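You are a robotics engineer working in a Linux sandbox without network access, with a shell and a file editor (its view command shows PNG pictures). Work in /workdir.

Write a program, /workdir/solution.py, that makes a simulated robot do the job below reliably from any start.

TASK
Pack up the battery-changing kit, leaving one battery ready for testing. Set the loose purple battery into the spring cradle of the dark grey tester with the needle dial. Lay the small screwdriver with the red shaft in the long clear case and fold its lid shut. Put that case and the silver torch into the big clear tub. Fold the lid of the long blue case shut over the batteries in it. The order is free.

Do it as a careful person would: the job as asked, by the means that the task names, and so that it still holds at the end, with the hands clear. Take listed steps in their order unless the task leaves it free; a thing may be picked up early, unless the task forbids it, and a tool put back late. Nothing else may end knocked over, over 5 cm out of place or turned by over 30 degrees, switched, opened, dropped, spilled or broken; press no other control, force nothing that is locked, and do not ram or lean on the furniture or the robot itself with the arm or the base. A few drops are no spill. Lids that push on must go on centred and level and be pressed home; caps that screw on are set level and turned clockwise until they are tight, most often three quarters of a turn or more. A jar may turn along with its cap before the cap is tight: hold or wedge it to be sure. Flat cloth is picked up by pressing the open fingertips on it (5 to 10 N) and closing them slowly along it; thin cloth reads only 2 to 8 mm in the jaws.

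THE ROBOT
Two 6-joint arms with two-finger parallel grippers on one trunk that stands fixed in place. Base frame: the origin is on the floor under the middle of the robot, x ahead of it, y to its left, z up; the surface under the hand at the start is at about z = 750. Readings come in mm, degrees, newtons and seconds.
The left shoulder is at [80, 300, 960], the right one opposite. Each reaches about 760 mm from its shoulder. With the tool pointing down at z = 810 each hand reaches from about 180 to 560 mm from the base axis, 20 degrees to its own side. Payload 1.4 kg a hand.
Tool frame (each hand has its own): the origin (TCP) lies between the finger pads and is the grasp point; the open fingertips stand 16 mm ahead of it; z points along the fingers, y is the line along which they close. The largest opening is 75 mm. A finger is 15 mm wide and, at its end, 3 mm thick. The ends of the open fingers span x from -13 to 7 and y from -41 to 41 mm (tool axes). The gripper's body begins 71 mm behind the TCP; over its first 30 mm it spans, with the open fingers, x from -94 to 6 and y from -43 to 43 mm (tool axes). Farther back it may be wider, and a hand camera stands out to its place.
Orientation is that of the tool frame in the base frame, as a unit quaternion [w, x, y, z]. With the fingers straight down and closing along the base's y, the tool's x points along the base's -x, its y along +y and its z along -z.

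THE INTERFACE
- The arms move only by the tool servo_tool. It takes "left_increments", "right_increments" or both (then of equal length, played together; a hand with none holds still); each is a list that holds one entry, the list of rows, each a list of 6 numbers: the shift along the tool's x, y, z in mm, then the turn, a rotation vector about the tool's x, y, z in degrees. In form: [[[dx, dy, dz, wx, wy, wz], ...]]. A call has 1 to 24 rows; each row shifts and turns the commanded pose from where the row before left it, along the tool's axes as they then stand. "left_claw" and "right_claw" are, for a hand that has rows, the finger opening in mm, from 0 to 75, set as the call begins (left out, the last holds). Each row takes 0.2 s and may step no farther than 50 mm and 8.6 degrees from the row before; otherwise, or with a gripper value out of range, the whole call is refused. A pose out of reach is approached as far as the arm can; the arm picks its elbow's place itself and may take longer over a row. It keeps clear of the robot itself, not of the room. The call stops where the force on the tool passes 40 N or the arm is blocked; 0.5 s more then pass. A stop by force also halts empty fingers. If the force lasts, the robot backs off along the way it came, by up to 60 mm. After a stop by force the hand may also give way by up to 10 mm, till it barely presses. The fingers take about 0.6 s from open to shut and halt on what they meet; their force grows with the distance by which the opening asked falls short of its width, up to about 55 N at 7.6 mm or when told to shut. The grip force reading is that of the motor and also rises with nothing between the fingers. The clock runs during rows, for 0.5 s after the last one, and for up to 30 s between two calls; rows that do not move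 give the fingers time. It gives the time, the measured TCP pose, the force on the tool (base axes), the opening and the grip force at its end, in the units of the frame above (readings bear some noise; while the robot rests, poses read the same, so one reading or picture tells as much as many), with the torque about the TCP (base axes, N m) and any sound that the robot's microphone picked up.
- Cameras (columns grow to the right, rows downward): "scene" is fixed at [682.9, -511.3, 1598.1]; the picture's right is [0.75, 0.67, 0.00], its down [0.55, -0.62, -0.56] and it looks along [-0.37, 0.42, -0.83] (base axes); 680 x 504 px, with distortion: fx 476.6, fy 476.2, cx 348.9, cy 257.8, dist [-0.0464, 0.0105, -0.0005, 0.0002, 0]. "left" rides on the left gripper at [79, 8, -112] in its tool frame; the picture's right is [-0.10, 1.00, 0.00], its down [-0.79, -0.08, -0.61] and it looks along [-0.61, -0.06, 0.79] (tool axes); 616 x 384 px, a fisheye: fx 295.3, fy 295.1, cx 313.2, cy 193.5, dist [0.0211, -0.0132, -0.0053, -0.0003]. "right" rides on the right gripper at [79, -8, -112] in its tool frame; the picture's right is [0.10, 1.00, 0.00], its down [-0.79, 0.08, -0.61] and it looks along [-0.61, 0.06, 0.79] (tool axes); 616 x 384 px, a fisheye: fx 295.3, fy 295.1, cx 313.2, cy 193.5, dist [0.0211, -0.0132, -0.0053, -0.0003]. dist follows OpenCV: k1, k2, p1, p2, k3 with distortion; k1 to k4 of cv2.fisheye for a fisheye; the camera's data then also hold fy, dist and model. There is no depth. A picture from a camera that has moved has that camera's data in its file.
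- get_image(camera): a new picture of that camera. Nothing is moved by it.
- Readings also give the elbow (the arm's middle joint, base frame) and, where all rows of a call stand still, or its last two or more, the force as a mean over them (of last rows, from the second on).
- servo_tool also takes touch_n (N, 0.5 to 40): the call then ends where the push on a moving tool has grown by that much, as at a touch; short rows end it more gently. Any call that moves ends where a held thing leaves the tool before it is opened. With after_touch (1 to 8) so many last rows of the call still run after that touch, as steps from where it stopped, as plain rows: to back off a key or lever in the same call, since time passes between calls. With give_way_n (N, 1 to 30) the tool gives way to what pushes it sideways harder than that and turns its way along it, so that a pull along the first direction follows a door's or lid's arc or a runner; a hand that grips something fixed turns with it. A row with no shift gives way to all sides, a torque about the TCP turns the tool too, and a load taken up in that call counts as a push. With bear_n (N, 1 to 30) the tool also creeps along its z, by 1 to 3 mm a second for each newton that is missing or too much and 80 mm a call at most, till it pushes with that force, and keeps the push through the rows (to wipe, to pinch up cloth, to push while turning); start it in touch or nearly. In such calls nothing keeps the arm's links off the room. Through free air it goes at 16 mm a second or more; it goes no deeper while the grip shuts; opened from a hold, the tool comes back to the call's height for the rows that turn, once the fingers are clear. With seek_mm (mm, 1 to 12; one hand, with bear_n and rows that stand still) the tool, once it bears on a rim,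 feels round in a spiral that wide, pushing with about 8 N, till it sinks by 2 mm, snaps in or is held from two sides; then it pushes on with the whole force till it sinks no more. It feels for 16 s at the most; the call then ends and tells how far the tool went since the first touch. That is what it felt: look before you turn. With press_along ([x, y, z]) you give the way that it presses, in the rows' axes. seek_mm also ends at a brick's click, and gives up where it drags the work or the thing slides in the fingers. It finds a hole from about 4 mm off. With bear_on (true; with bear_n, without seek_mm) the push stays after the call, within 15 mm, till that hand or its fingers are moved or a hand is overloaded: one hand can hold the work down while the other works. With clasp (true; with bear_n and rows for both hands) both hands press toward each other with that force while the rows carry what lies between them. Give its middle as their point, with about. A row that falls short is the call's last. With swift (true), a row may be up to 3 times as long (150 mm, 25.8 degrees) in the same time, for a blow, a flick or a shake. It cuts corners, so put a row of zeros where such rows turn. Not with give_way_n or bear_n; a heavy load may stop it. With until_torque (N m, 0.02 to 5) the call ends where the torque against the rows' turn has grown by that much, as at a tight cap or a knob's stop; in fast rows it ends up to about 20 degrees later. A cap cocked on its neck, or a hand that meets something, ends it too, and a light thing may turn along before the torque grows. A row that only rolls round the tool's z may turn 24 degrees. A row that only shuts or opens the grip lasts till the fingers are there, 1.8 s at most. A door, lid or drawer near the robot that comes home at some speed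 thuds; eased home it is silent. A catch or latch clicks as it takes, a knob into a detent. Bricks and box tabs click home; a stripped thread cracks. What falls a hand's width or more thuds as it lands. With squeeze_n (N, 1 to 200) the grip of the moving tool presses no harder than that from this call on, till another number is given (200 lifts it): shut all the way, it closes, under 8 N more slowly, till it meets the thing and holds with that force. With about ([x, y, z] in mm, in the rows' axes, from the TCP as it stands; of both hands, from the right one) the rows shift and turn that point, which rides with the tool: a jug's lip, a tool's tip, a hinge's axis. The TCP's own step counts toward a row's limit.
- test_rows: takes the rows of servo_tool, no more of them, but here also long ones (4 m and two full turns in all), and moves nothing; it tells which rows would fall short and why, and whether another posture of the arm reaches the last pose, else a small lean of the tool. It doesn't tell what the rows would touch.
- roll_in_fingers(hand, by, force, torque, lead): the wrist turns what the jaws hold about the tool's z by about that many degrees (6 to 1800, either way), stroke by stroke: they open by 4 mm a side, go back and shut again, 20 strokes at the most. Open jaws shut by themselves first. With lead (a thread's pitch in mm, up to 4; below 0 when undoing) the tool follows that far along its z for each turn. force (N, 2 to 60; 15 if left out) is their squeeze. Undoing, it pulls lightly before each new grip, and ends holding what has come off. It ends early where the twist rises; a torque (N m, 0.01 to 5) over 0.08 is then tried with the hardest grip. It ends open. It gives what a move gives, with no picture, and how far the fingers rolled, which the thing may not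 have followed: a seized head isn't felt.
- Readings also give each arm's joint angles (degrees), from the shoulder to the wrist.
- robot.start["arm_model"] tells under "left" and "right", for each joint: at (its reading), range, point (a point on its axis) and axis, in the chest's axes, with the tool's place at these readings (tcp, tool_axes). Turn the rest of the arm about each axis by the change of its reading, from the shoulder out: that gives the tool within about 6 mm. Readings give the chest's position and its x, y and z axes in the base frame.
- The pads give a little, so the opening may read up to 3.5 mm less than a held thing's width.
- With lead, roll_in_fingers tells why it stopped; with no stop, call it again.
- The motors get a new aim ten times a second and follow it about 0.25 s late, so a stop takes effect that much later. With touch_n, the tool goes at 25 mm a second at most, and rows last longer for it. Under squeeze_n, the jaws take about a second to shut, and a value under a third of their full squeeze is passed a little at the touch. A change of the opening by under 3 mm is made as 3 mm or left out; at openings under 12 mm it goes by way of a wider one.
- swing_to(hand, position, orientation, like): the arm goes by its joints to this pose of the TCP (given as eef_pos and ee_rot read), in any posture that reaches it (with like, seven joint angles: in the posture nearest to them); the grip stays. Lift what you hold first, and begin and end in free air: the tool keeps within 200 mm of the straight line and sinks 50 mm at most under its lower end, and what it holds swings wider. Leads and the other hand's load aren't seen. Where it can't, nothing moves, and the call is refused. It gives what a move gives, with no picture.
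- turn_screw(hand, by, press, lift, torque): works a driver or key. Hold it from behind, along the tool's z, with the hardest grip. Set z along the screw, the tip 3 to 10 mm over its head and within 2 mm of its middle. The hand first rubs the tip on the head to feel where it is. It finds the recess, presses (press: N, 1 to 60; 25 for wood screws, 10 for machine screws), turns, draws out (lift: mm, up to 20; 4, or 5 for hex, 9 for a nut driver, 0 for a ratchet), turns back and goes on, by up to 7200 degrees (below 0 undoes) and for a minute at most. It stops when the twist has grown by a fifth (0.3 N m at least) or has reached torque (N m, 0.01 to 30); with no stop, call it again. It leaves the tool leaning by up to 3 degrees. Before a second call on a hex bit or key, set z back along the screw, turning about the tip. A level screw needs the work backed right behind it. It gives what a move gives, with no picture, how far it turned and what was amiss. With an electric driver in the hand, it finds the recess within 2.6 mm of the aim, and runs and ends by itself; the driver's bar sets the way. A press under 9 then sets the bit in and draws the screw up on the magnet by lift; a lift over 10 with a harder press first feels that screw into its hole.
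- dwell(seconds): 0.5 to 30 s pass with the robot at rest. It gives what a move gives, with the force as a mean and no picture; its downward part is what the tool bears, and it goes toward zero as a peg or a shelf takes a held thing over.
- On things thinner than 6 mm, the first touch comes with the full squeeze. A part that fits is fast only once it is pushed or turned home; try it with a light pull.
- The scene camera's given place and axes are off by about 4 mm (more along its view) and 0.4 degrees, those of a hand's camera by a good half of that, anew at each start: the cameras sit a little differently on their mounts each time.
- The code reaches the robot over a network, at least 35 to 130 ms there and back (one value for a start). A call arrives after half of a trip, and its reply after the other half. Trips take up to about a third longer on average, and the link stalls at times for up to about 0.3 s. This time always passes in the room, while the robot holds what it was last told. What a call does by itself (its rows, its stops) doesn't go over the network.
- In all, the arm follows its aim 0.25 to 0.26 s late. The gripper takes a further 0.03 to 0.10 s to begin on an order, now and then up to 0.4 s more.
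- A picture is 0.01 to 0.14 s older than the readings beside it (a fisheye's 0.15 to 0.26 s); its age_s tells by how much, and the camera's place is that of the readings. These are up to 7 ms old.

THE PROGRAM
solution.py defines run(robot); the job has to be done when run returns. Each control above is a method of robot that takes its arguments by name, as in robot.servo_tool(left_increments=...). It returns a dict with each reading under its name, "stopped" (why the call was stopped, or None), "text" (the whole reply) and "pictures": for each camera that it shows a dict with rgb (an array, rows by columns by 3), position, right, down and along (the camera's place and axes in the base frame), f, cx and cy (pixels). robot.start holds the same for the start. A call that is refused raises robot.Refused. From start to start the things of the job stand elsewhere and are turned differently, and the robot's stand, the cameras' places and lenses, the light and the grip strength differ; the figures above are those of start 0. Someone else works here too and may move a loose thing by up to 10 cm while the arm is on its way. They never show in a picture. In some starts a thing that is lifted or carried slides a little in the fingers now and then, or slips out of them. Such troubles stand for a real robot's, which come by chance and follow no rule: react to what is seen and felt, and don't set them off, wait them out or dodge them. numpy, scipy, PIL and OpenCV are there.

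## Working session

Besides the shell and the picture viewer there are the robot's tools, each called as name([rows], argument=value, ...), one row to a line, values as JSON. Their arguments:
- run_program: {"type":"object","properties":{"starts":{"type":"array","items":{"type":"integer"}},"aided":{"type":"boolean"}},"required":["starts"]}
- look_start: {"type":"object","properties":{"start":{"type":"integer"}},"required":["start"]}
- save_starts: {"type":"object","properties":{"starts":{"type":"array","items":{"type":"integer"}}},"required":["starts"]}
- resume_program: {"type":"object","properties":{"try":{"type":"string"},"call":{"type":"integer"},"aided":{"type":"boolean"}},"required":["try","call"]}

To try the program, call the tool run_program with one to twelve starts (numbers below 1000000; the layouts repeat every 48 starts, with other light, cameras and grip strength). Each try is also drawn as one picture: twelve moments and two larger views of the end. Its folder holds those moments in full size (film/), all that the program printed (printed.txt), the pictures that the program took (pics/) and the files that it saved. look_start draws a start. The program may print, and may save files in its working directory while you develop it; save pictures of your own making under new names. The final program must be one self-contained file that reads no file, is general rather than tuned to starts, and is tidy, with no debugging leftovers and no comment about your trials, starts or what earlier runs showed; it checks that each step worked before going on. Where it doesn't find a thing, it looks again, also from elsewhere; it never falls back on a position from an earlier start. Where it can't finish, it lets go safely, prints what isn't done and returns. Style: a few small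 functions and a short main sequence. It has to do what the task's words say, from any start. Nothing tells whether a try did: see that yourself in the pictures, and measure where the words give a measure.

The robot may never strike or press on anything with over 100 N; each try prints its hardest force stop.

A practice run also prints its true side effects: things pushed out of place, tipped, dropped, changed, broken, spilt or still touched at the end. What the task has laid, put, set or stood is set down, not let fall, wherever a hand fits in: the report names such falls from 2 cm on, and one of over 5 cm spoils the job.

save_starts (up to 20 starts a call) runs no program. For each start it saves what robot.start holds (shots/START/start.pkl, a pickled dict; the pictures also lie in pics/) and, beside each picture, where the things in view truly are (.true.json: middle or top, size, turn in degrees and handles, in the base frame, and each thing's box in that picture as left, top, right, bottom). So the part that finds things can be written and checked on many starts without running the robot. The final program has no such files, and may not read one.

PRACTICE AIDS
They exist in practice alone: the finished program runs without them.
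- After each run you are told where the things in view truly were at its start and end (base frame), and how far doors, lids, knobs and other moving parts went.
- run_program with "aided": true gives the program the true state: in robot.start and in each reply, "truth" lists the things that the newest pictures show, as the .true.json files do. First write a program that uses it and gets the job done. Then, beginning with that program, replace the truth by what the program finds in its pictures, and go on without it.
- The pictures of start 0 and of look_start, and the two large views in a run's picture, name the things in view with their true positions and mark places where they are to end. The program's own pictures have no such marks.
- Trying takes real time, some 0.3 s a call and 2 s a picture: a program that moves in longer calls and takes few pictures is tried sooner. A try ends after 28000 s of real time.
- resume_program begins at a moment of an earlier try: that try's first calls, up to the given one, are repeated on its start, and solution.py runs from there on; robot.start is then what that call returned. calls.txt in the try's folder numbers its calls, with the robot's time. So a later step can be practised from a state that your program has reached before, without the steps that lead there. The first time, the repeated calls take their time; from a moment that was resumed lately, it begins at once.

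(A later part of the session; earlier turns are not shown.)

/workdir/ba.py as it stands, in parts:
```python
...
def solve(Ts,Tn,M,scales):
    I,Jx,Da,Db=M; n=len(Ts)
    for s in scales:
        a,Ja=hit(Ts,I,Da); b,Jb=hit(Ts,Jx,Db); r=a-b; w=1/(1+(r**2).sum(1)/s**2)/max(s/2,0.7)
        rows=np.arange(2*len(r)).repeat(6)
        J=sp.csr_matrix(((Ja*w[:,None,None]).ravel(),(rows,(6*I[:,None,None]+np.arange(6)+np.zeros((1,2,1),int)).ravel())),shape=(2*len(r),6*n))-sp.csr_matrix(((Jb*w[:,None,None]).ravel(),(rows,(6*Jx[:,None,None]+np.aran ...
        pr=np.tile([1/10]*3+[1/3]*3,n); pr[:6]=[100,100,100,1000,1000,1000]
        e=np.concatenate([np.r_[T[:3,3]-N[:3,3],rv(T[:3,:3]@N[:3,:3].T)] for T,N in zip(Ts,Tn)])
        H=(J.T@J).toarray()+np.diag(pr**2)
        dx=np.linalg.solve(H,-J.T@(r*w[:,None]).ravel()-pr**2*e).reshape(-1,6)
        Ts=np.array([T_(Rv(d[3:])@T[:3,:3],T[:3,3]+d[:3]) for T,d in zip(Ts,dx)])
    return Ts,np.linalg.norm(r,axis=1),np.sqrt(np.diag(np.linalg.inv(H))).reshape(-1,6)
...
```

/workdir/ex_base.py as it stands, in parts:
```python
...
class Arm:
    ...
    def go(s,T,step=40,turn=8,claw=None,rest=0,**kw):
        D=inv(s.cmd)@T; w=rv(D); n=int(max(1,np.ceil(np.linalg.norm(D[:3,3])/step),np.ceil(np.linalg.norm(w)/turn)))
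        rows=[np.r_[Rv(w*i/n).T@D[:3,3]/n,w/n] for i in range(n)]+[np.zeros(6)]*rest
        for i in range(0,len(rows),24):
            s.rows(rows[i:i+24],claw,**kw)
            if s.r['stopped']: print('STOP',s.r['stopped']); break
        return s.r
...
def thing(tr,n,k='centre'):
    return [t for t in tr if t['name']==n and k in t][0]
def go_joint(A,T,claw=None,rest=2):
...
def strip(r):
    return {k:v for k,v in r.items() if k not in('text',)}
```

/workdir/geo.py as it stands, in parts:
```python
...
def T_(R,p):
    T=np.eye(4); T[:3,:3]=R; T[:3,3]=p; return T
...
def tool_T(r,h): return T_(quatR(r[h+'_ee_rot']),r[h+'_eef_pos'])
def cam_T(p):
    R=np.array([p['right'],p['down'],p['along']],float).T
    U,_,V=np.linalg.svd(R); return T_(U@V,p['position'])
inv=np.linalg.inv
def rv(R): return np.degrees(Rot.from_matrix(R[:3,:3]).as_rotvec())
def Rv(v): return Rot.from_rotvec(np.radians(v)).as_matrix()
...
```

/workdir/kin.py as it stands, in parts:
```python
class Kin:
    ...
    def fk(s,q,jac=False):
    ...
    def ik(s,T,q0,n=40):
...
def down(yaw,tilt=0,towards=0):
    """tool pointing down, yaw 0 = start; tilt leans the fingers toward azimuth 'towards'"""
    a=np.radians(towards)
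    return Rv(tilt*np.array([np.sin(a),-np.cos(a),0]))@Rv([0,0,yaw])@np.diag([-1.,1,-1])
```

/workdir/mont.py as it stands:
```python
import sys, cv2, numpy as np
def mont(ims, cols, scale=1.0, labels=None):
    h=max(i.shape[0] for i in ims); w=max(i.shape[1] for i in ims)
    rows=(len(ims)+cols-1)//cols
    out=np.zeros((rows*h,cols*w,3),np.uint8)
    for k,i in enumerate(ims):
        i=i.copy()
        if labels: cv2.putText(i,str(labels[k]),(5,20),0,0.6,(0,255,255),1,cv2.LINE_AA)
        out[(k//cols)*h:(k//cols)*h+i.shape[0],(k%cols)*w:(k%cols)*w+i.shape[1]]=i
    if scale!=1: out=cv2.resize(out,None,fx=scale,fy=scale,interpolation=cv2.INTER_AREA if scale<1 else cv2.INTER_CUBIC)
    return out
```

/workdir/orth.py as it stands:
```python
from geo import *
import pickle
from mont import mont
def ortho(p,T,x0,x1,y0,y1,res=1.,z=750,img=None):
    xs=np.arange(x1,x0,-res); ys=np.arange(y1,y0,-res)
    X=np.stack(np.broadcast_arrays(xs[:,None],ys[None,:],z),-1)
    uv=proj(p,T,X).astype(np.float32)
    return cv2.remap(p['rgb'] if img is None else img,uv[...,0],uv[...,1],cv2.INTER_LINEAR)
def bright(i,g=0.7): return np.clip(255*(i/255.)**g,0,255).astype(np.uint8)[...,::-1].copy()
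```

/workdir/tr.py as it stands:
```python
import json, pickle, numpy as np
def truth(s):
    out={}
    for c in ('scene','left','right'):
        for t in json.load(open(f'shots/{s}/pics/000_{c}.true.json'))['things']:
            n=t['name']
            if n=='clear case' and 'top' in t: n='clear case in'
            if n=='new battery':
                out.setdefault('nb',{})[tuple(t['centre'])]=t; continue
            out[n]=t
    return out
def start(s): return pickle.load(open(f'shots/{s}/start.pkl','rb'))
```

```bash
cd /workdir; (python3 ba.py runs/005_start0 & python3 ba.py runs/005_start12; wait); cat > fitk.py <<'E'
exec(open('geo.py').read()); exec(open('kin.py').read())
import pickle,sys
from scipy.optimize import least_squares
def P6(x): return T_(Rv(x[3:6]),x[:3])
def grav(k,q):
    F,J,P=k.fk(q,True); A=J[3:].T
    pts=[((P[1]+P[2])/2,1.3,1),((P[2]+P[3])/2,1.0,2),(P[3],0.35,3),(P[4],0.35,4),(F[:3,3]+F[:3,:3]@[-43,0,-90],0.7,5)]
    tau=np.zeros(6)
    for c,m,l in pts:
        for j in range(l+1): tau[j]+=A[j]@np.cross(c-P[j],[0,0,-9.81*m])/1000
    return tau
def load(run):
    st,sc,log=pickle.load(open(run+'/log.pkl','rb')); Ts,M,r,sd,cnt=pickle.load(open(run+'/ba.pkl','rb'))
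    D={}
    for h in('left','right'):
        k=Kin(st,h); D[h]=[]
        for i,(hh,r,p,c) in enumerate(log):
            if hh!=h or sd[i+1].max()>0.3: continue
            q=np.array(r[h+'_joint angles'])[k.keep]; T=tool_T(r,h); F,J,_=k.fk(q,True)
            qc,_=k.ik(c,q)
            D[h].append(dict(q=q,T=T,F=F,X=inv(T)@cam_T(p),C=Ts[i+1],tau=grav(k,q),k=k,lag=qc-k.ik(T,q)[0]))
    return D
def pred(d,x,feat):
    dq=x[6:12]+feat(d,x[12:]); return d['k'].fk(d['q']+dq)@inv(d['F'])@d['T']@d['X']@P6(x[:6])
def fit(D,feat,nf):
    n=12+nf
    def res(x,pr=1):
        G=P6(np.r_[x[:3],0,0,0])@T_(np.eye(3),[450,0,750])@P6(np.r_[0,0,0,x[3:6]])@T_(np.eye(3),[-450,0,-750]); r=[]
        for i,h in enumerate(D):
            for d in D[h]:
                E=pred(d,x[6+i*n:6+(i+1)*n],feat); C=G@d['C']
                r.append(np.r_[E[:3,3]-C[:3,3],4*rv(E[:3,:3]@C[:3,:3].T)])
        return np.r_[np.ravel(r),x[:6]/[8,8,.1,.01,.01,1],x[6:]/10] if pr else np.array(r)
    o=least_squares(res,np.zeros(6+2*n),loss='soft_l1'); r=res(o.x,0)/[1,1,1,4,4,4]
    print(' rms',r.std(0),'G',o.x[:6])
    for i,h in enumerate(D): x=o.x[6+i*n:6+(i+1)*n]; print('  ',h,'he',x[:6],'off',x[6:12],'f',x[12:])
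    return o.x,r
if __name__=='__main__':
  for run in ('runs/005_start7','runs/005_start0','runs/005_start12'):
    D=load(run); print(run,len(D['left']),len(D['right']),'fk vs read',np.abs([np.r_[d['T'][:3,3]-d['F'][:3,3],rv(inv(d['T'])@d['F'])] for d in D['left']]).max(0))
    fit(D,lambda d,x:0,0)
    fit(D,lambda d,x:d['tau']*x,6)
    fit(D,lambda d,x:d['tau']*x[:6]+np.tanh(d['lag']/0.1)*x[6:],12)
E
python3 fitk.py
```

```text
2.0 50 15956 [0.66 1.2  2.18 4.53] 647 5.336658000946045
2.0 24 15351 [0.42 0.84 1.64 2.91] 990 10.931805849075317
1.5 9 32265 [0.59 1.17 2.16 3.66] 1949 17.504101276397705
1.0 4 30108 [0.54 1.04 1.83 2.65] 2023 28.86765170097351
2.0 50 29920 [0.37 0.69 1.26 2.35] 2462 6.2262842655181885
2.0 24 34810 [0.23 0.43 0.81 1.5 ] 3224 14.931987524032593
1.5 9 68749 [0.29 0.56 1.12 2.  ] 5957 23.027911901474
1.0 4 66902 [0.28 0.55 1.05 1.74] 5931 35.260091066360474
runs/005_start7 34 19 fk vs read [0.6  0.57 0.61 0.11 0.14 0.14]
 rms [1.75 1.39 1.56 0.42 0.24 0.14] G [-19.61   9.42   0.03   0.     0.02  -0.04]
   left he [-2.18 -3.09  1.93  0.05  0.54 -0.84] off [ 1.   -0.54  1.5   1.27  2.27  1.8 ] f []
   right he [ 0.13  1.6   0.16 -0.2   0.73 -0.45] off [-0.47  0.25  0.44  3.68 -1.19  2.02] f []
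 rms [1.76 1.39 1.47 0.43 0.24 0.14] G [-19.59   9.29   0.03   0.     0.02  -0.04]
   left he [-1.97 -3.36  2.38  0.01  0.48 -0.77] off [ 1.02 -0.84  2.25  1.16  2.3   1.92] f [-0.    0.03 -0.15  0.55 -1.18 -0.51]
   right he [ 0.2   1.41  0.66 -0.19  0.7  -0.39] off [-0.48  0.04 -3.64  3.77 -1.17  1.94] f [ 0.    0.02  0.81 -0.07 -0.2   2.21]
 rms [1.78 1.3  1.25 0.4  0.26 0.13] G [-19.38   9.29   0.03   0.     0.01  -0.04]
   left he [-1.74 -3.14  2.45 -0.05  0.37 -0.65] off [ 0.99 -0.86  2.05  1.19  2.31  2.06] f [ 0.    0.03 -0.12  0.43 -1.8  -1.66 -0.13 -0.03 -0.02 -0.08 -0.1  -0.04]
   right he [ 0.35  1.53  0.31 -0.23  0.72 -0.38] off [-0.5  -0.24 -2.96  3.72 -1.11  1.94] f [-0.    0.06  0.67  0.08 -1.46  2.17 -0.1  -0.17  0.    0.05 -0.26 -0.03]
runs/005_start0 36 17 fk vs read [0.72 0.42 0.89 0.18 0.21 0.12]
 rms [0.57 0.7  0.89 0.35 0.2  0.13] G [ 1.08 -9.15 -0.   -0.    0.01 -0.81]
   left he [ 2.43  1.43  2.03 -0.21 -0.69  1.2 ] off [ 0.18  0.13  0.43  0.7  -0.54 -2.09] f []
   right he [-0.23 -2.82 -0.76  0.07 -0.26  0.25] off [-0.25  0.03  0.35  2.46  0.71 -1.63] f []
 rms [0.56 0.72 0.83 0.34 0.14 0.13] G [ 0.91 -8.77 -0.   -0.    0.01 -0.76]
   left he [ 2.58  0.8   2.96 -0.19 -0.73  1.27] off [ 0.15 -0.38 -0.07  0.68 -0.49 -1.99] f [0.   0.04 0.1  0.63 0.75 0.44]
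   right he [-0.16 -2.89 -0.74  0.09 -0.23  0.27] off [-0.2   0.12  1.53  2.24  0.72 -1.64] f [ 0.   -0.01 -0.25  0.77 -0.78 -0.72]
 rms [0.59 0.64 0.75 0.27 0.14 0.1 ] G [ 1.31 -8.69 -0.   -0.    0.01 -0.73]
   left he [ 1.51  0.76  3.06 -0.19 -0.42  0.86] off [ 0.18 -0.35 -0.29  0.73 -0.48 -2.48] f [-0.    0.04  0.12  0.65 -0.09 -0.28 -0.08 -0.04  0.02 -0.   -0.17 -0.02]
   right he [-0.18 -2.52 -0.91  0.02 -0.29  0.25] off [-0.21  0.05  2.1   2.26  0.55 -1.71] f [ 0.    0.02 -0.38  0.72 -3.64 -0.91 -0.12 -0.09  0.01  0.   -0.48 -0.05]
runs/005_start12 31 13 fk vs read [0.56 0.63 0.58 0.15 0.11 0.14]
 rms [1.89 1.03 2.58 0.3  0.66 0.13] G [ 9.42 -2.35 -0.01 -0.01  0.   -0.93]
   left he [ 0.33  0.62 -5.61 -0.16  0.13  0.34] off [ 0.64  0.18 -0.24 -3.59  0.2   0.1 ] f []
   right he [ 1.55  1.3  -5.87 -0.02 -0.02 -0.15] off [-1.4   0.16  0.61 -2.25 -0.36  2.78] f []
 rms [1.83 1.   2.42 0.29 0.59 0.13] G [ 9.4  -2.18 -0.01 -0.    0.   -0.89]
   left he [ 0.41  0.01 -4.81 -0.17  0.12  0.35] off [ 0.61 -0.41 -2.01 -3.6   0.21  0.13] f [ 0.    0.05  0.35  0.52 -0.04  0.58]
   right he [ 1.21  1.48 -5.81 -0.11  0.07 -0.31] off [-1.37  0.35 -2.17 -2.17 -0.38  2.94] f [-0.   -0.02  0.56 -0.21 -1.23 -0.96]
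 rms [1.8  0.96 2.44 0.28 0.58 0.11] G [ 9.45 -2.06 -0.   -0.    0.   -0.88]
   left he [ 0.12  0.15 -4.9  -0.19  0.18  0.25] off [ 0.57 -0.41 -1.9  -3.63  0.21 -0.01] f [ 0.    0.05  0.33  0.54 -0.35 -0.57 -0.07 -0.01  0.01  0.06 -0.08 -0.04]
   right he [ 1.14  1.47 -5.77 -0.12  0.06 -0.34] off [-1.35  0.49 -1.51 -2.22 -0.37  2.96] f [-0.   -0.03  0.42 -0.02 -1.79 -0.78 -0.    0.04  0.02 -0.02 -0.08  0.03]
```

```bash
cd /workdir; sed -i 's/pr\[:6\]=\[100,100,100,1000,1000,1000\]/pr[:6]=[100,100,100,1,1,1000]/' ba.py; cat > reba.py <<'E'
from ba import *
for run in sys.argv[1:]:
    st,sc,log=pickle.load(open(run+'/log.pkl','rb')); Ts,M,r,sd,cnt=pickle.load(open(run+'/ba.pkl','rb'))
    P=[sc['pictures']['scene']]+[l[2] for l in log]; Tn=np.array([cam_T(p) for p in P])
    Ts,r,sd=solve(Ts,Tn,M,[2,2,1.5,1,1,1,0.7,0.7,0.5,0.5]); print(np.percentile(r,[25,50,75]),rv(Ts[0,:3,:3]@Tn[0,:3,:3].T),Ts[0,:3,3]-Tn[0,:3,3],np.median(sd.max(1)))
    pickle.dump((Ts,M,r,sd,cnt),open(run+'/ba.pkl','wb'))
E
python3 reba.py runs/005_start7 runs/005_start0 runs/005_start12
python3 - <<'E'
import re
s=open('/workdir/fitk.py').read()
s=s.replace("P6(np.r_[x[:3],0,0,0])@","P6(np.r_[x[:2],0,0,0,0])@").replace("C=G@d['C']","C=G@d['C']; C[:3,3]=[450,0,750]+(C[:3,3]-[450,0,750])*(1+x[2]/1000)").replace("[8,8,.1,.01,.01,1]","[20,20,30,.01,.01,2]").replace("sd[i+1].max()>0.3","sd[i+1].max()>1.5*np.median(sd.max(1))")
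open('/workdir/fitk.py','w').write(s)
E
python3 fitk.py
```

```text
[0.36 0.67 1.21] [ 0.36 -0.05  0.  ] [-0.  0. -0.] 0.29936210116398265
[0.27 0.53 1.02] [-0.15 -0.22  0.  ] [ 0. -0. -0.] 0.2265293863583351
[0.53 1.04 1.83] [0.11 0.05 0.  ] [ 0. -0. -0.] 0.5076700773684397
runs/005_start7 33 19 fk vs read [0.6  0.57 0.61 0.11 0.14 0.14]
 rms [1.55 1.06 1.49 0.37 0.25 0.14] G [-17.05  -2.79  -6.2   -0.     0.02  -0.28]
   left he [-3.13 -2.35  0.4   0.07  0.75 -1.17] off [ 1.   -0.11  0.79  1.66  2.34  1.23] f []
   right he [ 0.4   2.52 -0.96 -0.19  0.66 -0.3 ] off [-0.81  0.29  0.6   3.51 -1.23  1.58] f []
 rms [1.48 1.04 1.48 0.38 0.25 0.14] G [-16.94  -2.83  -5.99  -0.     0.02  -0.28]
   left he [-2.84 -2.46  0.51  0.04  0.68 -1.06] off [ 1.   -0.2   1.38  1.55  2.36  1.37] f [ 0.    0.01 -0.13  0.46 -1.03 -0.62]
   right he [ 0.25  2.26 -0.48 -0.2   0.68 -0.35] off [-0.81  0.21 -2.44  3.52 -1.23  1.62] f [ 0.    0.01  0.59  0.36 -0.14  1.27]
 rms [1.54 0.86 1.29 0.35 0.26 0.11] G [-16.86  -2.66  -6.23  -0.     0.01  -0.25]
   left he [-2.38 -2.17  0.31 -0.02  0.52 -0.87] off [ 0.94 -0.23  1.61  1.48  2.36  1.6 ] f [ 0.    0.02 -0.16  0.4  -1.57 -1.39 -0.12 -0.03 -0.02 -0.07 -0.09 -0.02]
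   right he [ 0.47  2.43 -0.95 -0.22  0.71 -0.37] off [-0.82  0.08 -2.01  3.48 -1.2   1.63] f [-0.    0.04  0.5   0.34 -1.07  1.09 -0.12 -0.13  0.01  0.05 -0.21 -0.05]
runs/005_start0 36 16 fk vs read [0.72 0.42 0.89 0.18 0.21 0.12]
 rms [0.53 0.65 0.87 0.37 0.2  0.12] G [-3.07 -5.64  3.12 -0.    0.01 -0.78]
   left he [ 3.11  1.44  2.35 -0.21 -0.87  1.44] off [ 0.18  0.06  0.61  0.54 -0.55 -1.73] f []
   right he [-0.03 -2.92 -0.47  0.1  -0.35  0.34] off [-0.16  0.1   0.18  2.56  0.76 -1.71] f []
 rms [0.5  0.64 0.81 0.35 0.15 0.12] G [-3.3  -5.25  2.49 -0.    0.01 -0.74]
   left he [ 3.41  0.79  3.38 -0.18 -0.96  1.56] off [ 0.16 -0.34 -0.45  0.51 -0.5  -1.56] f [-0.    0.03  0.22  0.61  0.79  0.71]
   right he [-0.09 -2.91 -0.46  0.08 -0.28  0.33] off [-0.09  0.32  0.91  2.34  0.74 -1.63] f [ 0.   -0.02 -0.15  0.65 -1.04 -0.44]
 rms [0.47 0.56 0.69 0.27 0.15 0.09] G [-3.03 -5.24  1.93 -0.    0.01 -0.73]
   left he [ 2.47  0.84  3.41 -0.18 -0.68  1.2 ] off [ 0.23 -0.29 -0.6   0.5  -0.49 -1.98] f [-0.    0.03  0.23  0.62 -0.07  0.05 -0.09 -0.05  0.   -0.01 -0.18 -0.02]
   right he [-0.23 -2.53 -0.65 -0.02 -0.32  0.25] off [-0.1   0.24  1.48  2.31  0.53 -1.62] f [-0.    0.01 -0.27  0.62 -4.28 -0.52 -0.1  -0.11 -0.    0.01 -0.53 -0.07]
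runs/005_start12 33 8 fk vs read [0.56 0.63 0.58 0.15 0.11 0.14]
 rms [2.04 0.86 2.79 0.31 0.68 0.14] G [ 9.21 -4.84 -2.31 -0.    0.01 -0.96]
   left he [-0.09  0.51 -5.08 -0.16  0.22  0.25] off [ 0.75 -0.01  0.15 -3.79  0.26  0.09] f []
   right he [ 1.22  0.73 -4.76 -0.38  0.   -0.13] off [-1.16  0.2   0.75 -2.13 -0.2   2.94] f []
 rms [1.98 0.84 2.55 0.31 0.6  0.14] G [ 9.22 -4.47 -2.36 -0.    0.01 -0.92]
   left he [ 0.02 -0.08 -4.3  -0.17  0.2   0.27] off [ 0.7  -0.59 -2.17 -3.77  0.27  0.1 ] f [ 0.    0.05  0.46  0.42 -0.13  1.49]
   right he [ 1.27  1.01 -4.82 -0.31 -0.02 -0.18] off [-1.1   0.26 -5.81 -1.89 -0.21  2.98] f [-0.   -0.01  1.32 -0.94 -0.92  0.67]
 rms [1.97 0.8  2.56 0.27 0.6  0.14] G [ 9.62 -3.65 -2.71 -0.    0.   -0.83]
   left he [-0.07  0.07 -4.4  -0.19  0.21  0.24] off [ 0.58 -0.61 -2.04 -3.83  0.27  0.05] f [ 0.    0.05  0.44  0.43 -0.38  0.16 -0.07 -0.02 -0.01  0.04 -0.06 -0.05]
   right he [ 1.61  1.07 -4.51 -0.18 -0.29 -0.08] off [-0.96  0.21 -3.5  -1.94 -0.04  2.81] f [-0.    0.01  0.81 -0.35 -1.73  0.51  0.01 -0.02  0.09 -0.28 -0.47 -0.08]
```

```bash
cd /workdir; python3 -c "
from fitk import *
for run in ('runs/005_start0','runs/005_start12'):
    D=load(run); x,r=fit(D,lambda d,x:0,0)
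    for d,e in list(zip(D['left'],r))[:22]:
        F,J,P=d['k'].fk(d['q'],True); J=J.copy(); J[:3]+=np.cross(J[3:].T,d['C'][:3,3]-F[:3,3]).T; J[:3]*=np.pi/180
        print(np.round(d['q']).astype(int),e,'dq',np.linalg.solve(J,-e),'lag',np.round(d['lag'],1))
"
```

```text
 rms [0.53 0.65 0.87 0.37 0.2  0.12] G [-3.07 -5.64  3.12 -0.    0.01 -0.78]
   left he [ 3.11  1.44  2.35 -0.21 -0.87  1.44] off [ 0.18  0.06  0.61  0.54 -0.55 -1.73] f []
   right he [-0.03 -2.92 -0.47  0.1  -0.35  0.34] off [-0.16  0.1   0.18  2.56  0.76 -1.71] f []
[-28  18  97  45  91  20] [-0.3  -0.83 -0.05  0.65  0.07  0.02] dq [-0.24  0.31 -0.29  0.22 -0.66 -0.03] lag [ 0.2 -0.7  0.3 -0.2  0.5  0.4]
[ -7   8 114  51  89  55] [-0.39 -0.78 -0.57  0.05  0.07 -0.12] dq [-0.18 -0.01 -0.13  0.07 -0.06 -0.05] lag [-0.  -0.8  0.6  0.  -0.4  0.2]
[-10  -1 124  53  89  54] [-0.15  0.27 -0.5   0.15  0.16  0.09] dq [ 0.05 -0.04 -0.05 -0.04 -0.18 -0.02] lag [-0.3 -0.5  0.4  0.1  0.1 -0.4]
[  2  15 103  53  94  90] [-0.19 -0.78 -1.15  0.08  0.04 -0.09] dq [-0.15 -0.08 -0.13  0.16 -0.09 -0.05] lag [-0.   0.4 -0.6  0.4  0.3  0.1]
[13 21 93 71 84 78] [-0.6  -0.65  0.1  -0.24  0.41 -0.16] dq [-0.1  -0.16  0.02 -0.21  0.32  0.08] lag [ 0.3  0.4 -0.3  0.  -0.5 -0.2]
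[ 3 30 82 59 94 74] [ 0.08  0.7  -0.76  0.04 -0.03  0.15] dq [ 0.1   0.04 -0.22  0.2  -0.04 -0.03] lag [ 0.1  0.5  0.1 -0.8  0.3 -0.1]
[-3 36 72 50 92 79] [ 0.51  0.82 -0.16  0.01 -0.55  0.1 ] dq [ 0.11  0.25 -0.47  0.77  0.02 -0.  ] lag [-0.1  0.3  0.5 -0.8 -0.4  0.3]
[17 35 71 64 83 84] [ 0.13 -0.26  0.76 -0.41 -0.09 -0.01] dq [ 0.01  0.06 -0.09  0.25  0.37 -0.05] lag [ 0.  -1.1  0.1  0.2 -0.4  0.2]
[18 43 56 63 96 58] [-0.16 -0.92  0.12 -0.2  -0.1  -0.1 ] dq [-0.1   0.05 -0.09  0.2   0.16 -0.04] lag [ 0.3  0.6 -0.4 -0.1  0.5 -0.2]
[18 43 55 63 96 83] [ 0.35 -0.72  0.96 -0.36 -0.21 -0.03] dq [-0.03  0.04  0.02  0.24  0.26 -0.09] lag [ 0.2 -0.8 -0.5 -0.3 -0.4  0.2]
[ 18  23  87  79 110  89] [ 0.09  1.46 -0.37  0.01  0.36  0.1 ] dq [ 0.26 -0.1  -0.03 -0.14  0.08  0.18] lag [ 0.1 -0.6  0.4 -0.1  0.4  0.2]
[ 38  14 106  49  76  69] [-0.25  0.29  2.12 -0.7   0.28 -0.1 ] dq [ 0.08  0.17 -0.02  0.05  0.75  0.05] lag [ 0.3 -0.6  0.2 -0.2 -0.4 -0.2]
[ 13   5 118  60  71  70] [ 0.11  0.1   0.73 -0.28  0.39  0.08] dq [ 0.06 -0.11  0.04 -0.24  0.36 -0.01] lag [ 0.1 -0.7  0.6 -0.1 -0.4  0.5]
[-11  17  98  45 106  72] [ 0.22  0.78 -1.52  0.38  0.02  0.23] dq [ 0.03 -0.01 -0.2   0.24 -0.42 -0.06] lag [ 0.1  0.6 -0.8  0.   0.7  0.4]
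[-15  14  98  73 113  99] [-1.29  0.33 -2.01  0.45  0.38  0.09] dq [-0.04  0.05 -0.36 -0.02 -0.52 -0.19] lag [-0.  -0.4  0.1  0.2  0.4  0.3]
[-23  37  62  70  87  85] [ 0.12  0.42 -0.95  0.33 -0.    0.08] dq [ 0.01  0.06 -0.17  0.24 -0.31 -0.01] lag [ 0.   0.5 -0.3 -0.1 -0.1  0.1]
[-14  43  51  75  94  84] [ 0.08 -0.17 -1.41  0.37 -0.   -0.01] dq [-0.08  0.1  -0.33  0.33 -0.37  0.  ] lag [ 0.1  0.6 -0.4  0.2  0.5  0. ]
[ 5 48 42 76 98  4] [ 0.82 -0.11 -0.05  0.09 -0.05 -0.06] dq [-0.03 -0.3   0.54 -0.19 -0.09  0.05] lag [ 0.1  0.6 -0.6  0.3  0.3 -0.1]
[ 26  49  59  56 115 -35] [-0.62 -0.36  0.5  -0.17 -0.17  0.03] dq [-0.06  0.24 -0.23  0.16  0.05 -0.12] lag [ 0.3 -0.4  0.1 -0.2  0.8 -0.2]
[ 30  48  53  81  91 -63] [ 0.08 -0.04 -0.17 -0.35  0.14 -0.12] dq [ 0.03  0.09 -0.01 -0.02  0.37  0.16] lag [ 0.2 -0.4  0.1 -0.3 -0.2 -0.2]
[ 24  39  72  49  72 -93] [ 0.18  1.26  0.63 -0.43 -0.25  0.1 ] dq [ 0.19  0.34 -0.41  0.48  0.3  -0.01] lag [-0.1 -0.8  0.2 -0.3 -0.3 -0.2]
[ 24  36  73  69  89 -68] [ 0.17 -0.13  0.12 -0.23  0.   -0.06] dq [ 0.02  0.05  0.06 -0.02  0.21  0.07] lag [ 0.2 -0.3 -0.2  0.5  0.5  0.3]
 rms [2.04 0.86 2.79 0.31 0.68 0.14] G [ 9.21 -4.84 -2.31 -0.    0.01 -0.96]
   left he [-0.09  0.51 -5.08 -0.16  0.22  0.25] off [ 0.75 -0.01  0.15 -3.79  0.26  0.09] f []
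   right he [ 1.22  0.73 -4.76 -0.38  0.   -0.13] off [-1.16  0.2   0.75 -2.13 -0.2   2.94] f []
[-43   2 120  47  88  29] [ 0.77 -0.22 -1.22  0.31  0.36  0.03] dq [-0.25 -0.18 -0.04  0.17 -0.52 -0.18] lag [ 0.3 -0.4  0.   0.2 -0.3  0.8]
[-26   2 113  56 111  16] [ 0.51 -0.1  -1.25  0.4   0.37 -0.2 ] dq [-0.28 -0.25 -0.1   0.19 -0.53 -0.01] lag [-0.   0.4 -0.7  0.3  0.1 -0.5]
[-18  20  95  57  98 -24] [ 0.65 -0.32 -0.27  0.23  0.32 -0.18] dq [-0.19 -0.22  0.06 -0.06 -0.31  0.05] lag [ 0.2  0.6 -0.8  0.3 -0.5 -0.3]
[-18  18  92  50  80 -26] [ 0.14  0.58 -0.54  0.14  0.14  0.01] dq [ 0.04 -0.15  0.02  0.03 -0.15  0.09] lag [-0.2 -0.6 -1.  -0.  -0.4 -0.4]
[-31  23  85  68  69 -55] [-0.49  0.9  -1.13  0.13  0.17 -0.06] dq [ 0.1  -0.09 -0.22  0.16 -0.19  0.18] lag [-0.2  0.8 -1.1  0.8 -0.3 -0.7]
[-27  24  82  81  65 -60] [-0.52 -0.25 -0.47  0.03  0.38 -0.11] dq [-0.07 -0.05 -0.21 -0.08 -0.2   0.03] lag [-0.1  0.4 -0.5  0.1 -0.5 -0.6]
[-14  34  66  80  90 -83] [ 0.28 -0.02 -0.92  0.2   0.2  -0.14] dq [-0.04 -0.04 -0.28  0.18 -0.24  0.1 ] lag [ 0.1  0.3  0.1 -0.4  0.2 -0.2]
[ -6  44  60  72  83 -22] [-0.17 -0.11 -1.1  -0.1   0.04 -0.16] dq [-0.04  0.05 -0.34  0.23  0.1   0.11] lag [ 0.2  0.6 -0.6 -0.  -0.2  0.6]
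[-16  40  61  68 106  -5] [-0.56  0.17 -0.8   0.41  0.15  0.2 ] dq [ 0.03  0.09 -0.41  0.26 -0.46 -0.09] lag [-0.4 -0.8 -0.1 -0.1  0.2 -0. ]
[-10  40  69  58  83   9] [-0.5  -1.03 -0.56  0.05  0.04 -0.08] dq [-0.14  0.14 -0.37  0.21 -0.07 -0.05] lag [-0.  -0.2  0.2 -0.5 -0.6  0.4]
[ -5  35  76  61 102  -8] [-0.28 -0.52 -0.64  0.25  0.09 -0.17] dq [-0.15  0.04 -0.28  0.19 -0.25  0.05] lag [-0.  -1.1  0.7 -0.1  0.1 -0.4]
[ 11  16  97  52  66 -18] [ 0.17 -0.36  0.47 -0.25  0.15 -0.04] dq [ 0.01 -0.09  0.22 -0.21  0.28 -0.03] lag [-0.4 -1.   0.6  0.  -0.6 -0.6]
[18 26 88 48 97 27] [-0.24 -1.33  0.01 -0.11 -0.01 -0.01] dq [-0.17 -0.02  0.03  0.02  0.05 -0.18] lag [ 0.2  0.5 -0.7  0.3  0.2  0.5]
[ 8 19 96 66 88 64] [-0.11  0.58 -0.11 -0.14  0.13  0.06] dq [ 0.12 -0.   -0.12  0.02  0.16  0.07] lag [-0.3 -0.9  0.6  0.2 -0.6 -0. ]
[ 16   2 110  51  88  77] [-0.29 -0.1   0.44 -0.22  0.04 -0.11] dq [-0.    0.01 -0.02  0.03  0.25  0.04] lag [ 0.4 -1.1  0.4  0.2  0.6  0.6]
[46 30 78 64 99  5] [ 0.58 -1.62  2.89 -0.33  0.28 -0.12] dq [-0.05 -0.29  1.12 -0.77  0.44  0.01] lag [ 0.1  0.3 -0.3  0.3  0.5 -0.4]
[ 45  13 101  61  94 -35] [ 1.03  0.31  1.37 -0.46  0.2   0.09] dq [ 0.27  0.04  0.46 -0.32  0.48  0.14] lag [-0.2 -1.   0.6 -0.3 -0.1 -0.3]
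[ 30  35  80  48  95 -94] [-0.07  0.62  0.58 -0.38 -0.09  0.06] dq [ 0.08  0.21 -0.11  0.17  0.28 -0.06] lag [ 0.1  0.6 -1.7  1.   0.2 -0.3]
[ 20  20  87  61  93 -76] [-0.39  1.45 -0.78 -0.24 -0.    0.1 ] dq [ 0.22  0.18 -0.32  0.22  0.24  0.07] lag [ 0.  -1.   0.3  0.4 -0.2  0.3]
[ 39   0 121  38  96 -52] [ 0.19 -1.88  1.19 -0.16  0.06 -0.04] dq [-0.24 -0.15  0.51 -0.33  0.08 -0.25] lag [-0.  -1.3  0.8  0.   0.4 -0. ]
[ 17  -3 128  29  88 -70] [ 0.55 -0.17  0.61 -0.09  0.12 -0.05] dq [ 0.02 -0.08  0.29 -0.3   0.14  0.01] lag [-0.2 -1.5  0.9 -0.2 -0.6 -0.4]
[-18  40  73  55  66  36] [-0.59  1.38 -0.25  0.01  0.14  0.21] dq [ 0.23  0.02 -0.12 -0.04 -0.05  0.03] lag [-0.3  0.5 -0.5  0.3 -0.9  0.3]
```

```bash
cd /workdir; cat > fit2.py <<'E'
import fitk
from fitk import *
def pred2(d,x,feat):
    dq=x[6:12]+feat(d,x[18:]); B=T_(np.eye(3),d['k'].pt[0])
    return B@P6(x[12:18]*BW)@inv(B)@d['k'].fk(d['q']+dq)@inv(d['F'])@d['T']@d['X']@P6(x[:6])
fitk.pred=pred2
for run in ('runs/005_start7','runs/005_start0','runs/005_start12'):
    D=load(run); print(run)
    BW=np.array([0,0,0,1,1,0]); fit(D,lambda d,x:0,6)
    BW=np.array([0,0,0,0,0,0]); fit(D,lambda d,x:np.radians(d['q']-d['k'].at)*x,12)
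    BW=np.array([0,0,1,1,1,0]); fit(D,lambda d,x:np.tanh(d['lag']/0.1)*x[:6]+d['tau']*x[6:]*[0,1,1,1,1,0],18)
E
python3 fit2.py
```

```text
runs/005_start7
 rms [1.65 1.11 1.31 0.14 0.25 0.13] G [-18.15  -2.63  -6.09   0.     0.    -0.23]
   left he [-1.68 -2.59  0.51 -0.    0.41 -0.64] off [0.92 0.65 0.99 1.63 2.16 1.86] f [ 0.   -0.   -0.    0.06 -0.96 -0.  ]
   right he [ 0.62  2.66 -1.01 -0.24  0.56 -0.15] off [-0.78  0.76  0.81  3.43 -1.26  1.39] f [ 0.    0.   -0.   -0.07 -0.6   0.  ]
 rms [1.57 0.94 1.49 0.38 0.25 0.14] G [-17.74  -2.64  -7.74  -0.     0.01  -0.28]
   left he [-2.63 -1.92  0.3   0.05  0.62 -1.01] off [ 1.04 -0.31  1.2   1.36  2.38  1.48] f [-0.    0.   -0.   -0.   -0.    0.   -0.01 -0.26 -0.45 -0.43  0.51  0.05]
   right he [ 0.26  2.78 -1.   -0.19  0.67 -0.38] off [-0.73  0.1   0.92  3.27 -1.25  1.72] f [ 0.   -0.   -0.   -0.   -0.    0.   -0.07 -0.38 -0.61 -0.92  0.16 -0.02]
 rms [1.14 0.75 1.03 0.06 0.27 0.1 ] G [-19.69  -2.51  -7.66   0.     0.    -0.24]
   left he [-1.84 -1.78 -0.03 -0.03  0.47 -0.7 ] off [ 0.96 -0.21  1.39  2.92  2.17  1.82] f [-0.   -0.   -9.17  0.02 -1.13  0.   -0.13 -0.05 -0.02 -0.05 -0.06 -0.03 -0.    0.06 -0.3   0.79  0.74  0.  ]
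   right he [ 0.7   2.92 -1.47 -0.24  0.84 -0.43] off [-0.75 -0.57 -2.68  6.63 -1.18  1.83] f [ -0.    -0.   -17.41   0.02  -0.74  -0.    -0.13  -0.07   0.01  -0.1   -0.02  -0.06   0.     0.1    0.12   0.83   0.95   0.  ]
runs/005_start0
 rms [0.52 0.65 0.5  0.14 0.18 0.13] G [-4.55 -6.41  4.22  0.    0.   -0.82]
   left he [ 1.73  1.29  2.37 -0.31 -0.44  0.9 ] off [ 0.2   0.92  0.75  0.55 -0.76 -2.39] f [ 0.   -0.   -0.    0.07 -1.01 -0.  ]
   right he [-1.17 -3.15 -0.57  0.08 -0.02 -0.05] off [-0.23  1.24  0.39  2.53  0.76 -1.23] f [ 0.   -0.   -0.    0.36 -1.29  0.  ]
 rms [0.56 0.62 0.85 0.35 0.15 0.12] G [-3.4  -5.08  1.09 -0.    0.01 -0.75]
   left he [ 3.16  1.13  3.38 -0.19 -0.87  1.46] off [ 0.22 -0.15  0.75  0.55 -0.49 -1.67] f [-0.    0.    0.    0.   -0.    0.   -0.16 -0.1  -0.42 -0.74 -0.44  0.01]
   right he [ 0.18 -2.76 -0.34  0.08 -0.37  0.43] off [-0.01  0.14  0.25  2.48  0.73 -1.69] f [-0.   -0.    0.    0.   -0.    0.   -0.09 -0.26 -0.12 -0.42  0.51 -0.  ]
 rms [0.37 0.53 0.38 0.05 0.09 0.08] G [-5.18 -6.26  2.62  0.    0.   -0.82]
   left he [ 1.44  0.97  3.17 -0.29 -0.35  0.8 ] off [ 0.33  0.28 -0.25  0.97 -0.65 -2.45] f [-0.    0.   -2.67 -0.01 -0.99  0.   -0.1  -0.03  0.01  0.   -0.06 -0.04 -0.    0.04  0.13  0.58  0.79 -0.  ]
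   right he [-0.73 -3.11 -0.2   0.07 -0.1   0.1 ] off [-0.17  0.94 -0.24  2.67  0.73 -1.35] f [-0.   -0.   -1.51  0.32 -1.39  0.   -0.12 -0.05  0.01 -0.03 -0.05 -0.05  0.    0.03  0.1   0.44  1.07  0.  ]
runs/005_start12
 rms [2.05 0.83 2.74 0.14 0.67 0.13] G [ 7.86 -6.08 -2.48  0.    0.   -1.05]
   left he [ 0.7   0.48 -5.11 -0.15  0.07  0.47] off [ 0.82  0.39  0.34 -3.9  -0.04  0.42] f [-0.    0.   -0.    0.32 -0.56 -0.  ]
   right he [ 1.27  1.66 -5.02 -0.21 -0.25  0.15] off [-1.26  0.98  1.32 -2.53 -0.36  2.62] f [ 0.    0.   -0.   -0.05 -1.12  0.  ]
 rms [2.03 0.84 2.64 0.3  0.65 0.13] G [ 8.91 -5.82 -1.12 -0.    0.01 -1.05]
   left he [-0.34 -0.1  -4.48 -0.17  0.3   0.15] off [ 0.84 -0.06 -0.08 -3.51  0.26 -0.04] f [ 0.    0.    0.    0.   -0.   -0.   -0.01  0.45  0.11 -0.35  0.04  0.01]
   right he [ 1.03 -0.39 -4.48 -0.32 -0.24 -0.04] off [-1.38  0.12  0.55 -1.88 -0.32  2.83] f [ 0.    0.    0.   -0.   -0.   -0.    0.35  0.4   0.33  0.06  0.85 -0.23]
 rms [1.98 0.76 2.6  0.09 0.6  0.11] G [ 7.15 -5.52 -3.29  0.    0.   -1.01]
   left he [ 0.66  0.34 -4.68 -0.16  0.09  0.44] off [ 0.77 -0.23 -0.95 -3.52 -0.02  0.37] f [ 0.   -0.   -2.77  0.26 -0.73  0.   -0.08 -0.02 -0.02  0.02 -0.04 -0.05  0.    0.06  0.21  0.51  0.78 -0.  ]
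   right he [ 1.58  1.18 -4.09 -0.19 -0.17  0.21] off [-1.14  0.6  -0.22 -1.57 -0.24  2.7 ] f [ 0.    0.   -3.07 -0.01 -1.25 -0.   -0.02  0.05  0.09 -0.1   0.04 -0.06 -0.    0.03  0.18 -0.06  1.39  0.  ]
```

```bash
cd /workdir
cat > ex3.py <<'E'
def run(robot):
    L=Arm(robot,'left'); R=Arm(robot,'right'); tr=robot.start['truth']; log=[]
    def goq(A,q,n=1,rest=0): A.go(A.k.fk(q),rest=rest) if n==1 else A.go(A.k.fk(q),step=np.linalg.norm(A.k.fk(q)[:3,3]-A.cmd[:3,3])/n+1e-6,rest=rest)
    for T in (T_(down(0),[400,300,930]),T_(down(-80,25,0),[620,250,880])):
        go_joint(L,T); q0=L.k.ik(T,L.q)[0]; print('posture',q0)
        for d in [-4,0,0.2,0.4,0.6,0.8,1.0,0.6,0.2,0,-0.2,-0.4,-0.6,-0.8,-1,-4,0,4,0]:
            goq(L,q0+d*np.array([1,1,1,1,1,1]))
            print(d,L.k.ik(L.T,L.q)[0]-q0,L.r['left_contact_force'])
        for n in (2,6,6):
            for d in (-4,0,4,0):
                goq(L,q0+d,n)
                if d==0: print('n',n,L.k.ik(L.T,L.q)[0]-q0)
    def shot(A):
        r=robot.get_image(camera=A.h); log.append((A.h,strip(A.r),r['pictures'][A.h],A.cmd.copy()))
    go_joint(R,T_(down(-70),[180,-600,930]))
    scene=robot.get_image(camera='scene')
    c=np.array(thing(tr,'tester cradle','top')['top'])
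    go_joint(L,T_(down(0,10,0),c+[-40,40,150])); shot(L)
    for yaw,tilt,tw,off in [(0,10,0,[10,0,60]),(0,15,0,[50,0,50]),(0,30,0,[60,0,60]),(-40,25,-10,[40,-20,55]),(-90,20,0,[0,-30,45]),(-90,30,-50,[0,-50,50]),(-110,20,0,[-10,-30,45]),(-90,25,0,[30,0,45]),(-90,10,0,[-40,-20,45]),(0,10,0,[0,0,120]),(50,20,0,[30,20,60]),(90,20,0,[0,30,50]),(90,30,50,[0,50,50]),(110,20,0,[-10,30,50]),(90,25,0,[30,0,45])]:
        T=T_(down(yaw,tilt,tw),c+off); q,e=L.k.ik(T,L.q)
        if e>1: print('no',yaw,tilt); continue
        go_joint(L,T); shot(L)
    L.go(T_(np.eye(3),[0,0,100])@L.cmd)
    for n in ('doubtful battery','small screwdriver','clear case'):
        c=np.array(thing(tr,n)['centre'],float); c[2]=750
        for yaw,h in ((0,120),(-80,125),(80,125)):
            p=c+Rv([0,0,yaw])@[30,0,h]; az=np.degrees(np.arctan2(p[1]-300,p[0]-60))
            for tilt in (0,10,20,30):
                T=T_(down(yaw,tilt,az),p); q,e=L.k.ik(T,L.q)
                if e<1: go_joint(L,T); shot(L); break
    go_joint(L,T_(down(0),[400,300,930]))
    c=np.array(thing(tr,'clear plastic tub')['centre'],float); c[2]=750
    for off,yaw in (([0,140,170],-90),([0,0,170],-90),([-100,0,170],-30),([0,0,170],-20),([-60,60,170],40)):
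        p=c+off; az=np.degrees(np.arctan2(p[1]-300,p[0]-60))
        for tilt in (0,10,20,30):
            T=T_(down(yaw,tilt,az),p); q,e=L.k.ik(T,L.q)
            if e<1: go_joint(L,T); shot(L); break
    go_joint(L,T_(down(0),[400,300,930]))
    for n in ('blue case','torch'):
        c=np.array(thing(tr,n)['centre'],float); c[2]=750
        for yaw,h in ((0,140),(-70,140),(90,140)):
            p=c+Rv([0,0,yaw])@[30,0,h]; az=np.degrees(np.arctan2(p[1]+300,p[0]-60))
            for tilt in (0,10,20,30):
                T=T_(down(yaw,tilt,az),p); q,e=R.k.ik(T,R.q)
                if e<1: go_joint(R,T); shot(R); break
    pickle.dump((strip(robot.start),scene,log),open('log.pkl','wb'))
    glog=[]
    go_joint(R,T_(down(90,45,90),[380,-20,950]))
    for yaw,claw in ((0,75),(90,75),(-90,75),(-90,0),(0,0),(45,0)):
        go_joint(L,T_(down(yaw),[380,140,985]),claw=claw,rest=5)
        r=robot.get_image(camera='right'); r2=robot.get_image(camera='left'); glog.append((strip(L.r),r['pictures']['right'],r2['pictures']['left']))
    pickle.dump(glog,open('glog.pkl','wb'))
E
cat geo.py kin.py ex_base.py ex3.py > solution.py
```

```text
(no output)
```

run_program(starts=[15], aided=true)

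```text
start 15: the program ran to its end; ended at 196 s after 147 calls; force stops 0; side effects: toy tub was pushed out of place; picture: runs/006_start15/film.png
truly, at the start (base frame, mm): doubtful battery middle [583.0, 297.0, 757.0], turned 1.0 degrees; tester cradle top [554.0, 71.0, 760.0], turned -90.0 degrees; small screwdriver middle [301.0, 105.0, 757.0], turned -69.0 degrees; clear case top [420.0, 164.0, 754.0], turned -90.0 degrees; clear case lid middle [463.0, 164.0, 804.0], turned to 95.0 degrees (shut 0.0, open 95.0); clear case middle [420.0, 164.0, 759.0], turned -90.0 degrees; clear plastic tub middle [498.0, -145.0, 808.0], turned -177.0 degrees; torch middle [240.0, -206.0, 772.0], turned -90.0 degrees; blue case lid middle [433.0, -416.0, 808.0], turned to 90.0 degrees (shut 0.0, open 95.0); new battery middle [386.0, -352.0, 761.0], turned -91.0 degrees; new battery middle [370.0, -350.0, 761.0], turned -88.0 degrees; new battery middle [403.0, -358.0, 761.0], turned 94.0 degrees; blue case middle [390.0, -416.0, 760.0], turned -90.0 degrees; notebook middle [580.0, -430.0, 756.0], turned -6.0 degrees; tester cradle spring middle [554.0, 96.0, 767.0], slid to -0.0 (shut 0.0, open 6.0); test button middle [578.0, 74.0, 773.0], slid to -0.0 (shut 0.0, open 3.0)
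truly, at the end (base frame, mm): doubtful battery middle [583.0, 297.0, 757.0], turned 1.0 degrees; tester cradle top [549.0, 73.0, 760.0], turned -93.0 degrees; small screwdriver middle [301.0, 105.0, 757.0], turned -69.0 degrees; clear case top [415.0, 163.0, 754.0], turned -93.0 degrees; clear case lid middle [453.0, 161.0, 804.0], turned to 87.6 degrees (shut 0.0, open 95.0); clear case middle [415.0, 163.0, 759.0], turned -93.0 degrees; clear plastic tub middle [465.0, -191.0, 808.0], turned -153.0 degrees; torch middle [240.0, -206.0, 772.0], turned -90.0 degrees; blue case lid middle [433.0, -424.0, 808.0], turned to 90.8 degrees (shut 0.0, open 95.0); tester cradle spring middle [550.0, 97.0, 767.0], slid to -0.0 (shut 0.0, open 6.0); test button middle [573.0, 74.0, 773.0], slid to -0.0 (shut 0.0, open 3.0); battery tester middle [585.0, 74.0, 764.0], turned -93.0 degrees; new battery middle [372.0, -356.0, 761.0], turned -90.0 degrees; new battery middle [388.0, -359.0, 761.0], turned -93.0 degrees; new battery middle [404.0, -365.0, 761.0], turned 92.0 degrees; blue case middle [390.0, -423.0, 760.0], turned -92.0 degrees
truly, parts that move: clear case lid turns from 0 (shut) to 95 (open) degrees: 95 at the start, 87.6 to 95 on the way, 87.6 at the end; blue case lid turns from 0 (shut) to 95 (open) degrees: 90 at the start, 90 to 90.8 on the way, 90.8 at the end; tester cradle spring slides from 0 (shut) to 6 (open) mm: -0 at the start, -0 to -0 on the way, -0 at the end; test button slides from 0 (shut) to 3 (open) mm: -0 at the start, -0 to -0 on the way, -0 at the end; pink case lid turns from 0 (shut) to 95 (open) degrees: -0 at the start, -0 to -0 on the way, -0 at the end; tester needle turns from -50 (shut) to 50 (open) degrees: -50 at the start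, -50 to -50 on the way, -50 at the end
 0.34  0.41] [-4.7, 0.0, -1.0]
0.8 [0.6  0.22 0.83 0.9  0.67 0.61] [-0.6, 0.5, 0.4]
1.0 [0.73 0.43 0.85 1.02 0.66 0.63] [-0.4, 1.6, 1.2]
0.6 [0.47 0.36 0.72 0.99 0.55 0.6 ] [2.3, -1.0, 0.3]
0.2 [0.41 0.36 0.65 0.48 0.44 0.64] [-3.0, -1.0, -0.4]
0 [ 0.    0.34  0.15  0.19 -0.    0.35] [0.5, -0.8, 1.3]
-0.2 [-0.06  0.26  0.02  0.06  0.   -0.18] [-0.8, -0.7, -0.1]
-0.4 [-0.31  0.27 -0.4  -0.21 -0.35 -0.31] [-4.1, 0.0, -1.6]
-0.6 [-0.45  0.08 -0.42 -0.8  -0.35 -0.44] [5.7, -0.8, 0.7]
-0.8 [-0.66 -0.01 -0.35 -0.77 -0.59 -0.66] [0.4, -0.8, -1.3]
-1 [-0.7  -0.21 -0.71 -0.9  -0.48 -0.7 ] [-1.6, -1.4, -3.1]
-4 [-3.58 -3.25 -3.87 -3.36 -3.43 -3.61] [1.3, -0.2, -0.9]
0 [-0.23 -0.33 -0.82  0.23 -0.12 -0.34] [4.5, 1.5, 1.9]
4 [3.65 3.09 4.22 3.4  3.7  3.65] [4.6, 0.2, 2.9]
0 [-0.11  0.39  0.76 -0.12  0.46  0.12] [-0.4, -0.4, -2.7]
n 2 [-0.46 -0.82  0.44 -0.41 -0.24 -0.58]
n 2 [-0.08  0.77  0.6   0.01  0.35 -0.07]
n 6 [-0.35 -0.73  0.06 -0.24 -0.12 -0.58]
n 6 [ 0.15  0.49  0.96 -0.08  0.34  0.27]
n 6 [-0.33 -0.45  0.16 -0.05 -0.12 -0.33]
n 6 [0.29 0.81 0.05 0.16 0.23 0.18]
posture [ 10.63  50.49  59.37  45.53  94.47 -70.35]
-4 [-3.69 -3.3  -3.09 -3.87 -3.44 -3.77] [-1.4, -0.3, -4.0]
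0 [-0.14 -0.43 -0.66 -0.29 -0.35 -0.29] [6.6, 0.0, 1.4]
0.2 [ 0.13 -0.29 -0.11  0.13  0.02  0.1 ] [-9.1, 1.7, -0.6]
0.4 [ 0.26 -0.2   0.5   0.34  0.21  0.45] [-11.3, 2.0, -0.6]
0.6 [ 0.48 -0.22  0.68  0.43  0.53  0.45] [-1.1, 1.0, 1.1]
0.8 [0.59 0.07 1.23 0.23 0.65 0.54] [-9.8, 1.7, -1.5]
1.0 [0.64 0.14 1.26 0.55 0.62 0.53] [-4.9, 2.6, 0.6]
0.6 [0.54 0.05 1.34 0.45 0.52 0.44] [-5.9, 1.9, -0.6]
0.2 [0.28 0.06 0.64 0.35 0.42 0.36] [-6.8, 0.7, -1.5]
0 [ 0.14  0.17 -0.12 -0.02  0.49  0.26] [4.7, -2.4, 1.0]
-0.2 [-0.01  0.12 -0.01 -0.07  0.12 -0.06] [-5.1, 0.1, -1.4]
-0.4 [-0.2   0.02 -0.53 -0.31 -0.14 -0.13] [6.6, -0.1, 0.3]
-0.6 [-0.47 -0.12 -0.18 -0.95 -0.53 -0.56] [7.5, -1.1, 0.7]
-0.8 [-0.74 -0.21  0.04 -1.09 -0.61 -0.65] [3.2, -1.0, -2.0]
-1 [-0.85 -0.39 -0.18 -1.54 -0.61 -0.77] [-2.6, -0.4, -1.5]
-4 [-3.83 -3.8  -2.71 -3.89 -3.66 -3.58] [7.3, -1.0, 0.1]
0 [-0.23 -1.44  1.53 -1.36 -0.32 -0.3 ] [-4.7, 2.2, 1.1]
4 [4.17 2.86 4.76 3.43 3.86 4.23] [-2.8, 2.1, 0.7]
0 [ 0.02  1.24 -0.8   1.02  0.34  0.37] [-5.6, 0.4, -2.3]
n 2 [-0.2  -1.69  0.45 -0.21 -0.31 -0.52]
n 2 [0.18 0.92 0.1  0.82 0.2  0.48]
n 6 [-0.28 -0.71  0.09 -0.42 -0.3  -0.25]
n 6 [0.03 0.78 0.61 0.34 0.1  0.44]
n 6 [-0.26 -1.26  0.38 -0.77 -0.39 -0.31]
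n 6 [0.4  1.06 0.57 0.16 0.32 0.34]
no 0 10
no 0 15
no -40 25
no 0 10
no 110 20
```

```bash
cd /workdir; python3 -c "
from orth import *
g=pickle.load(open('runs/006_start15/glog.pkl','rb'))
ims=[bright(p['rgb'],0.55) for r,p,_ in g]
cv2.imwrite('v/m.png',mont(ims,3))
"
```

```text
(no output)
```

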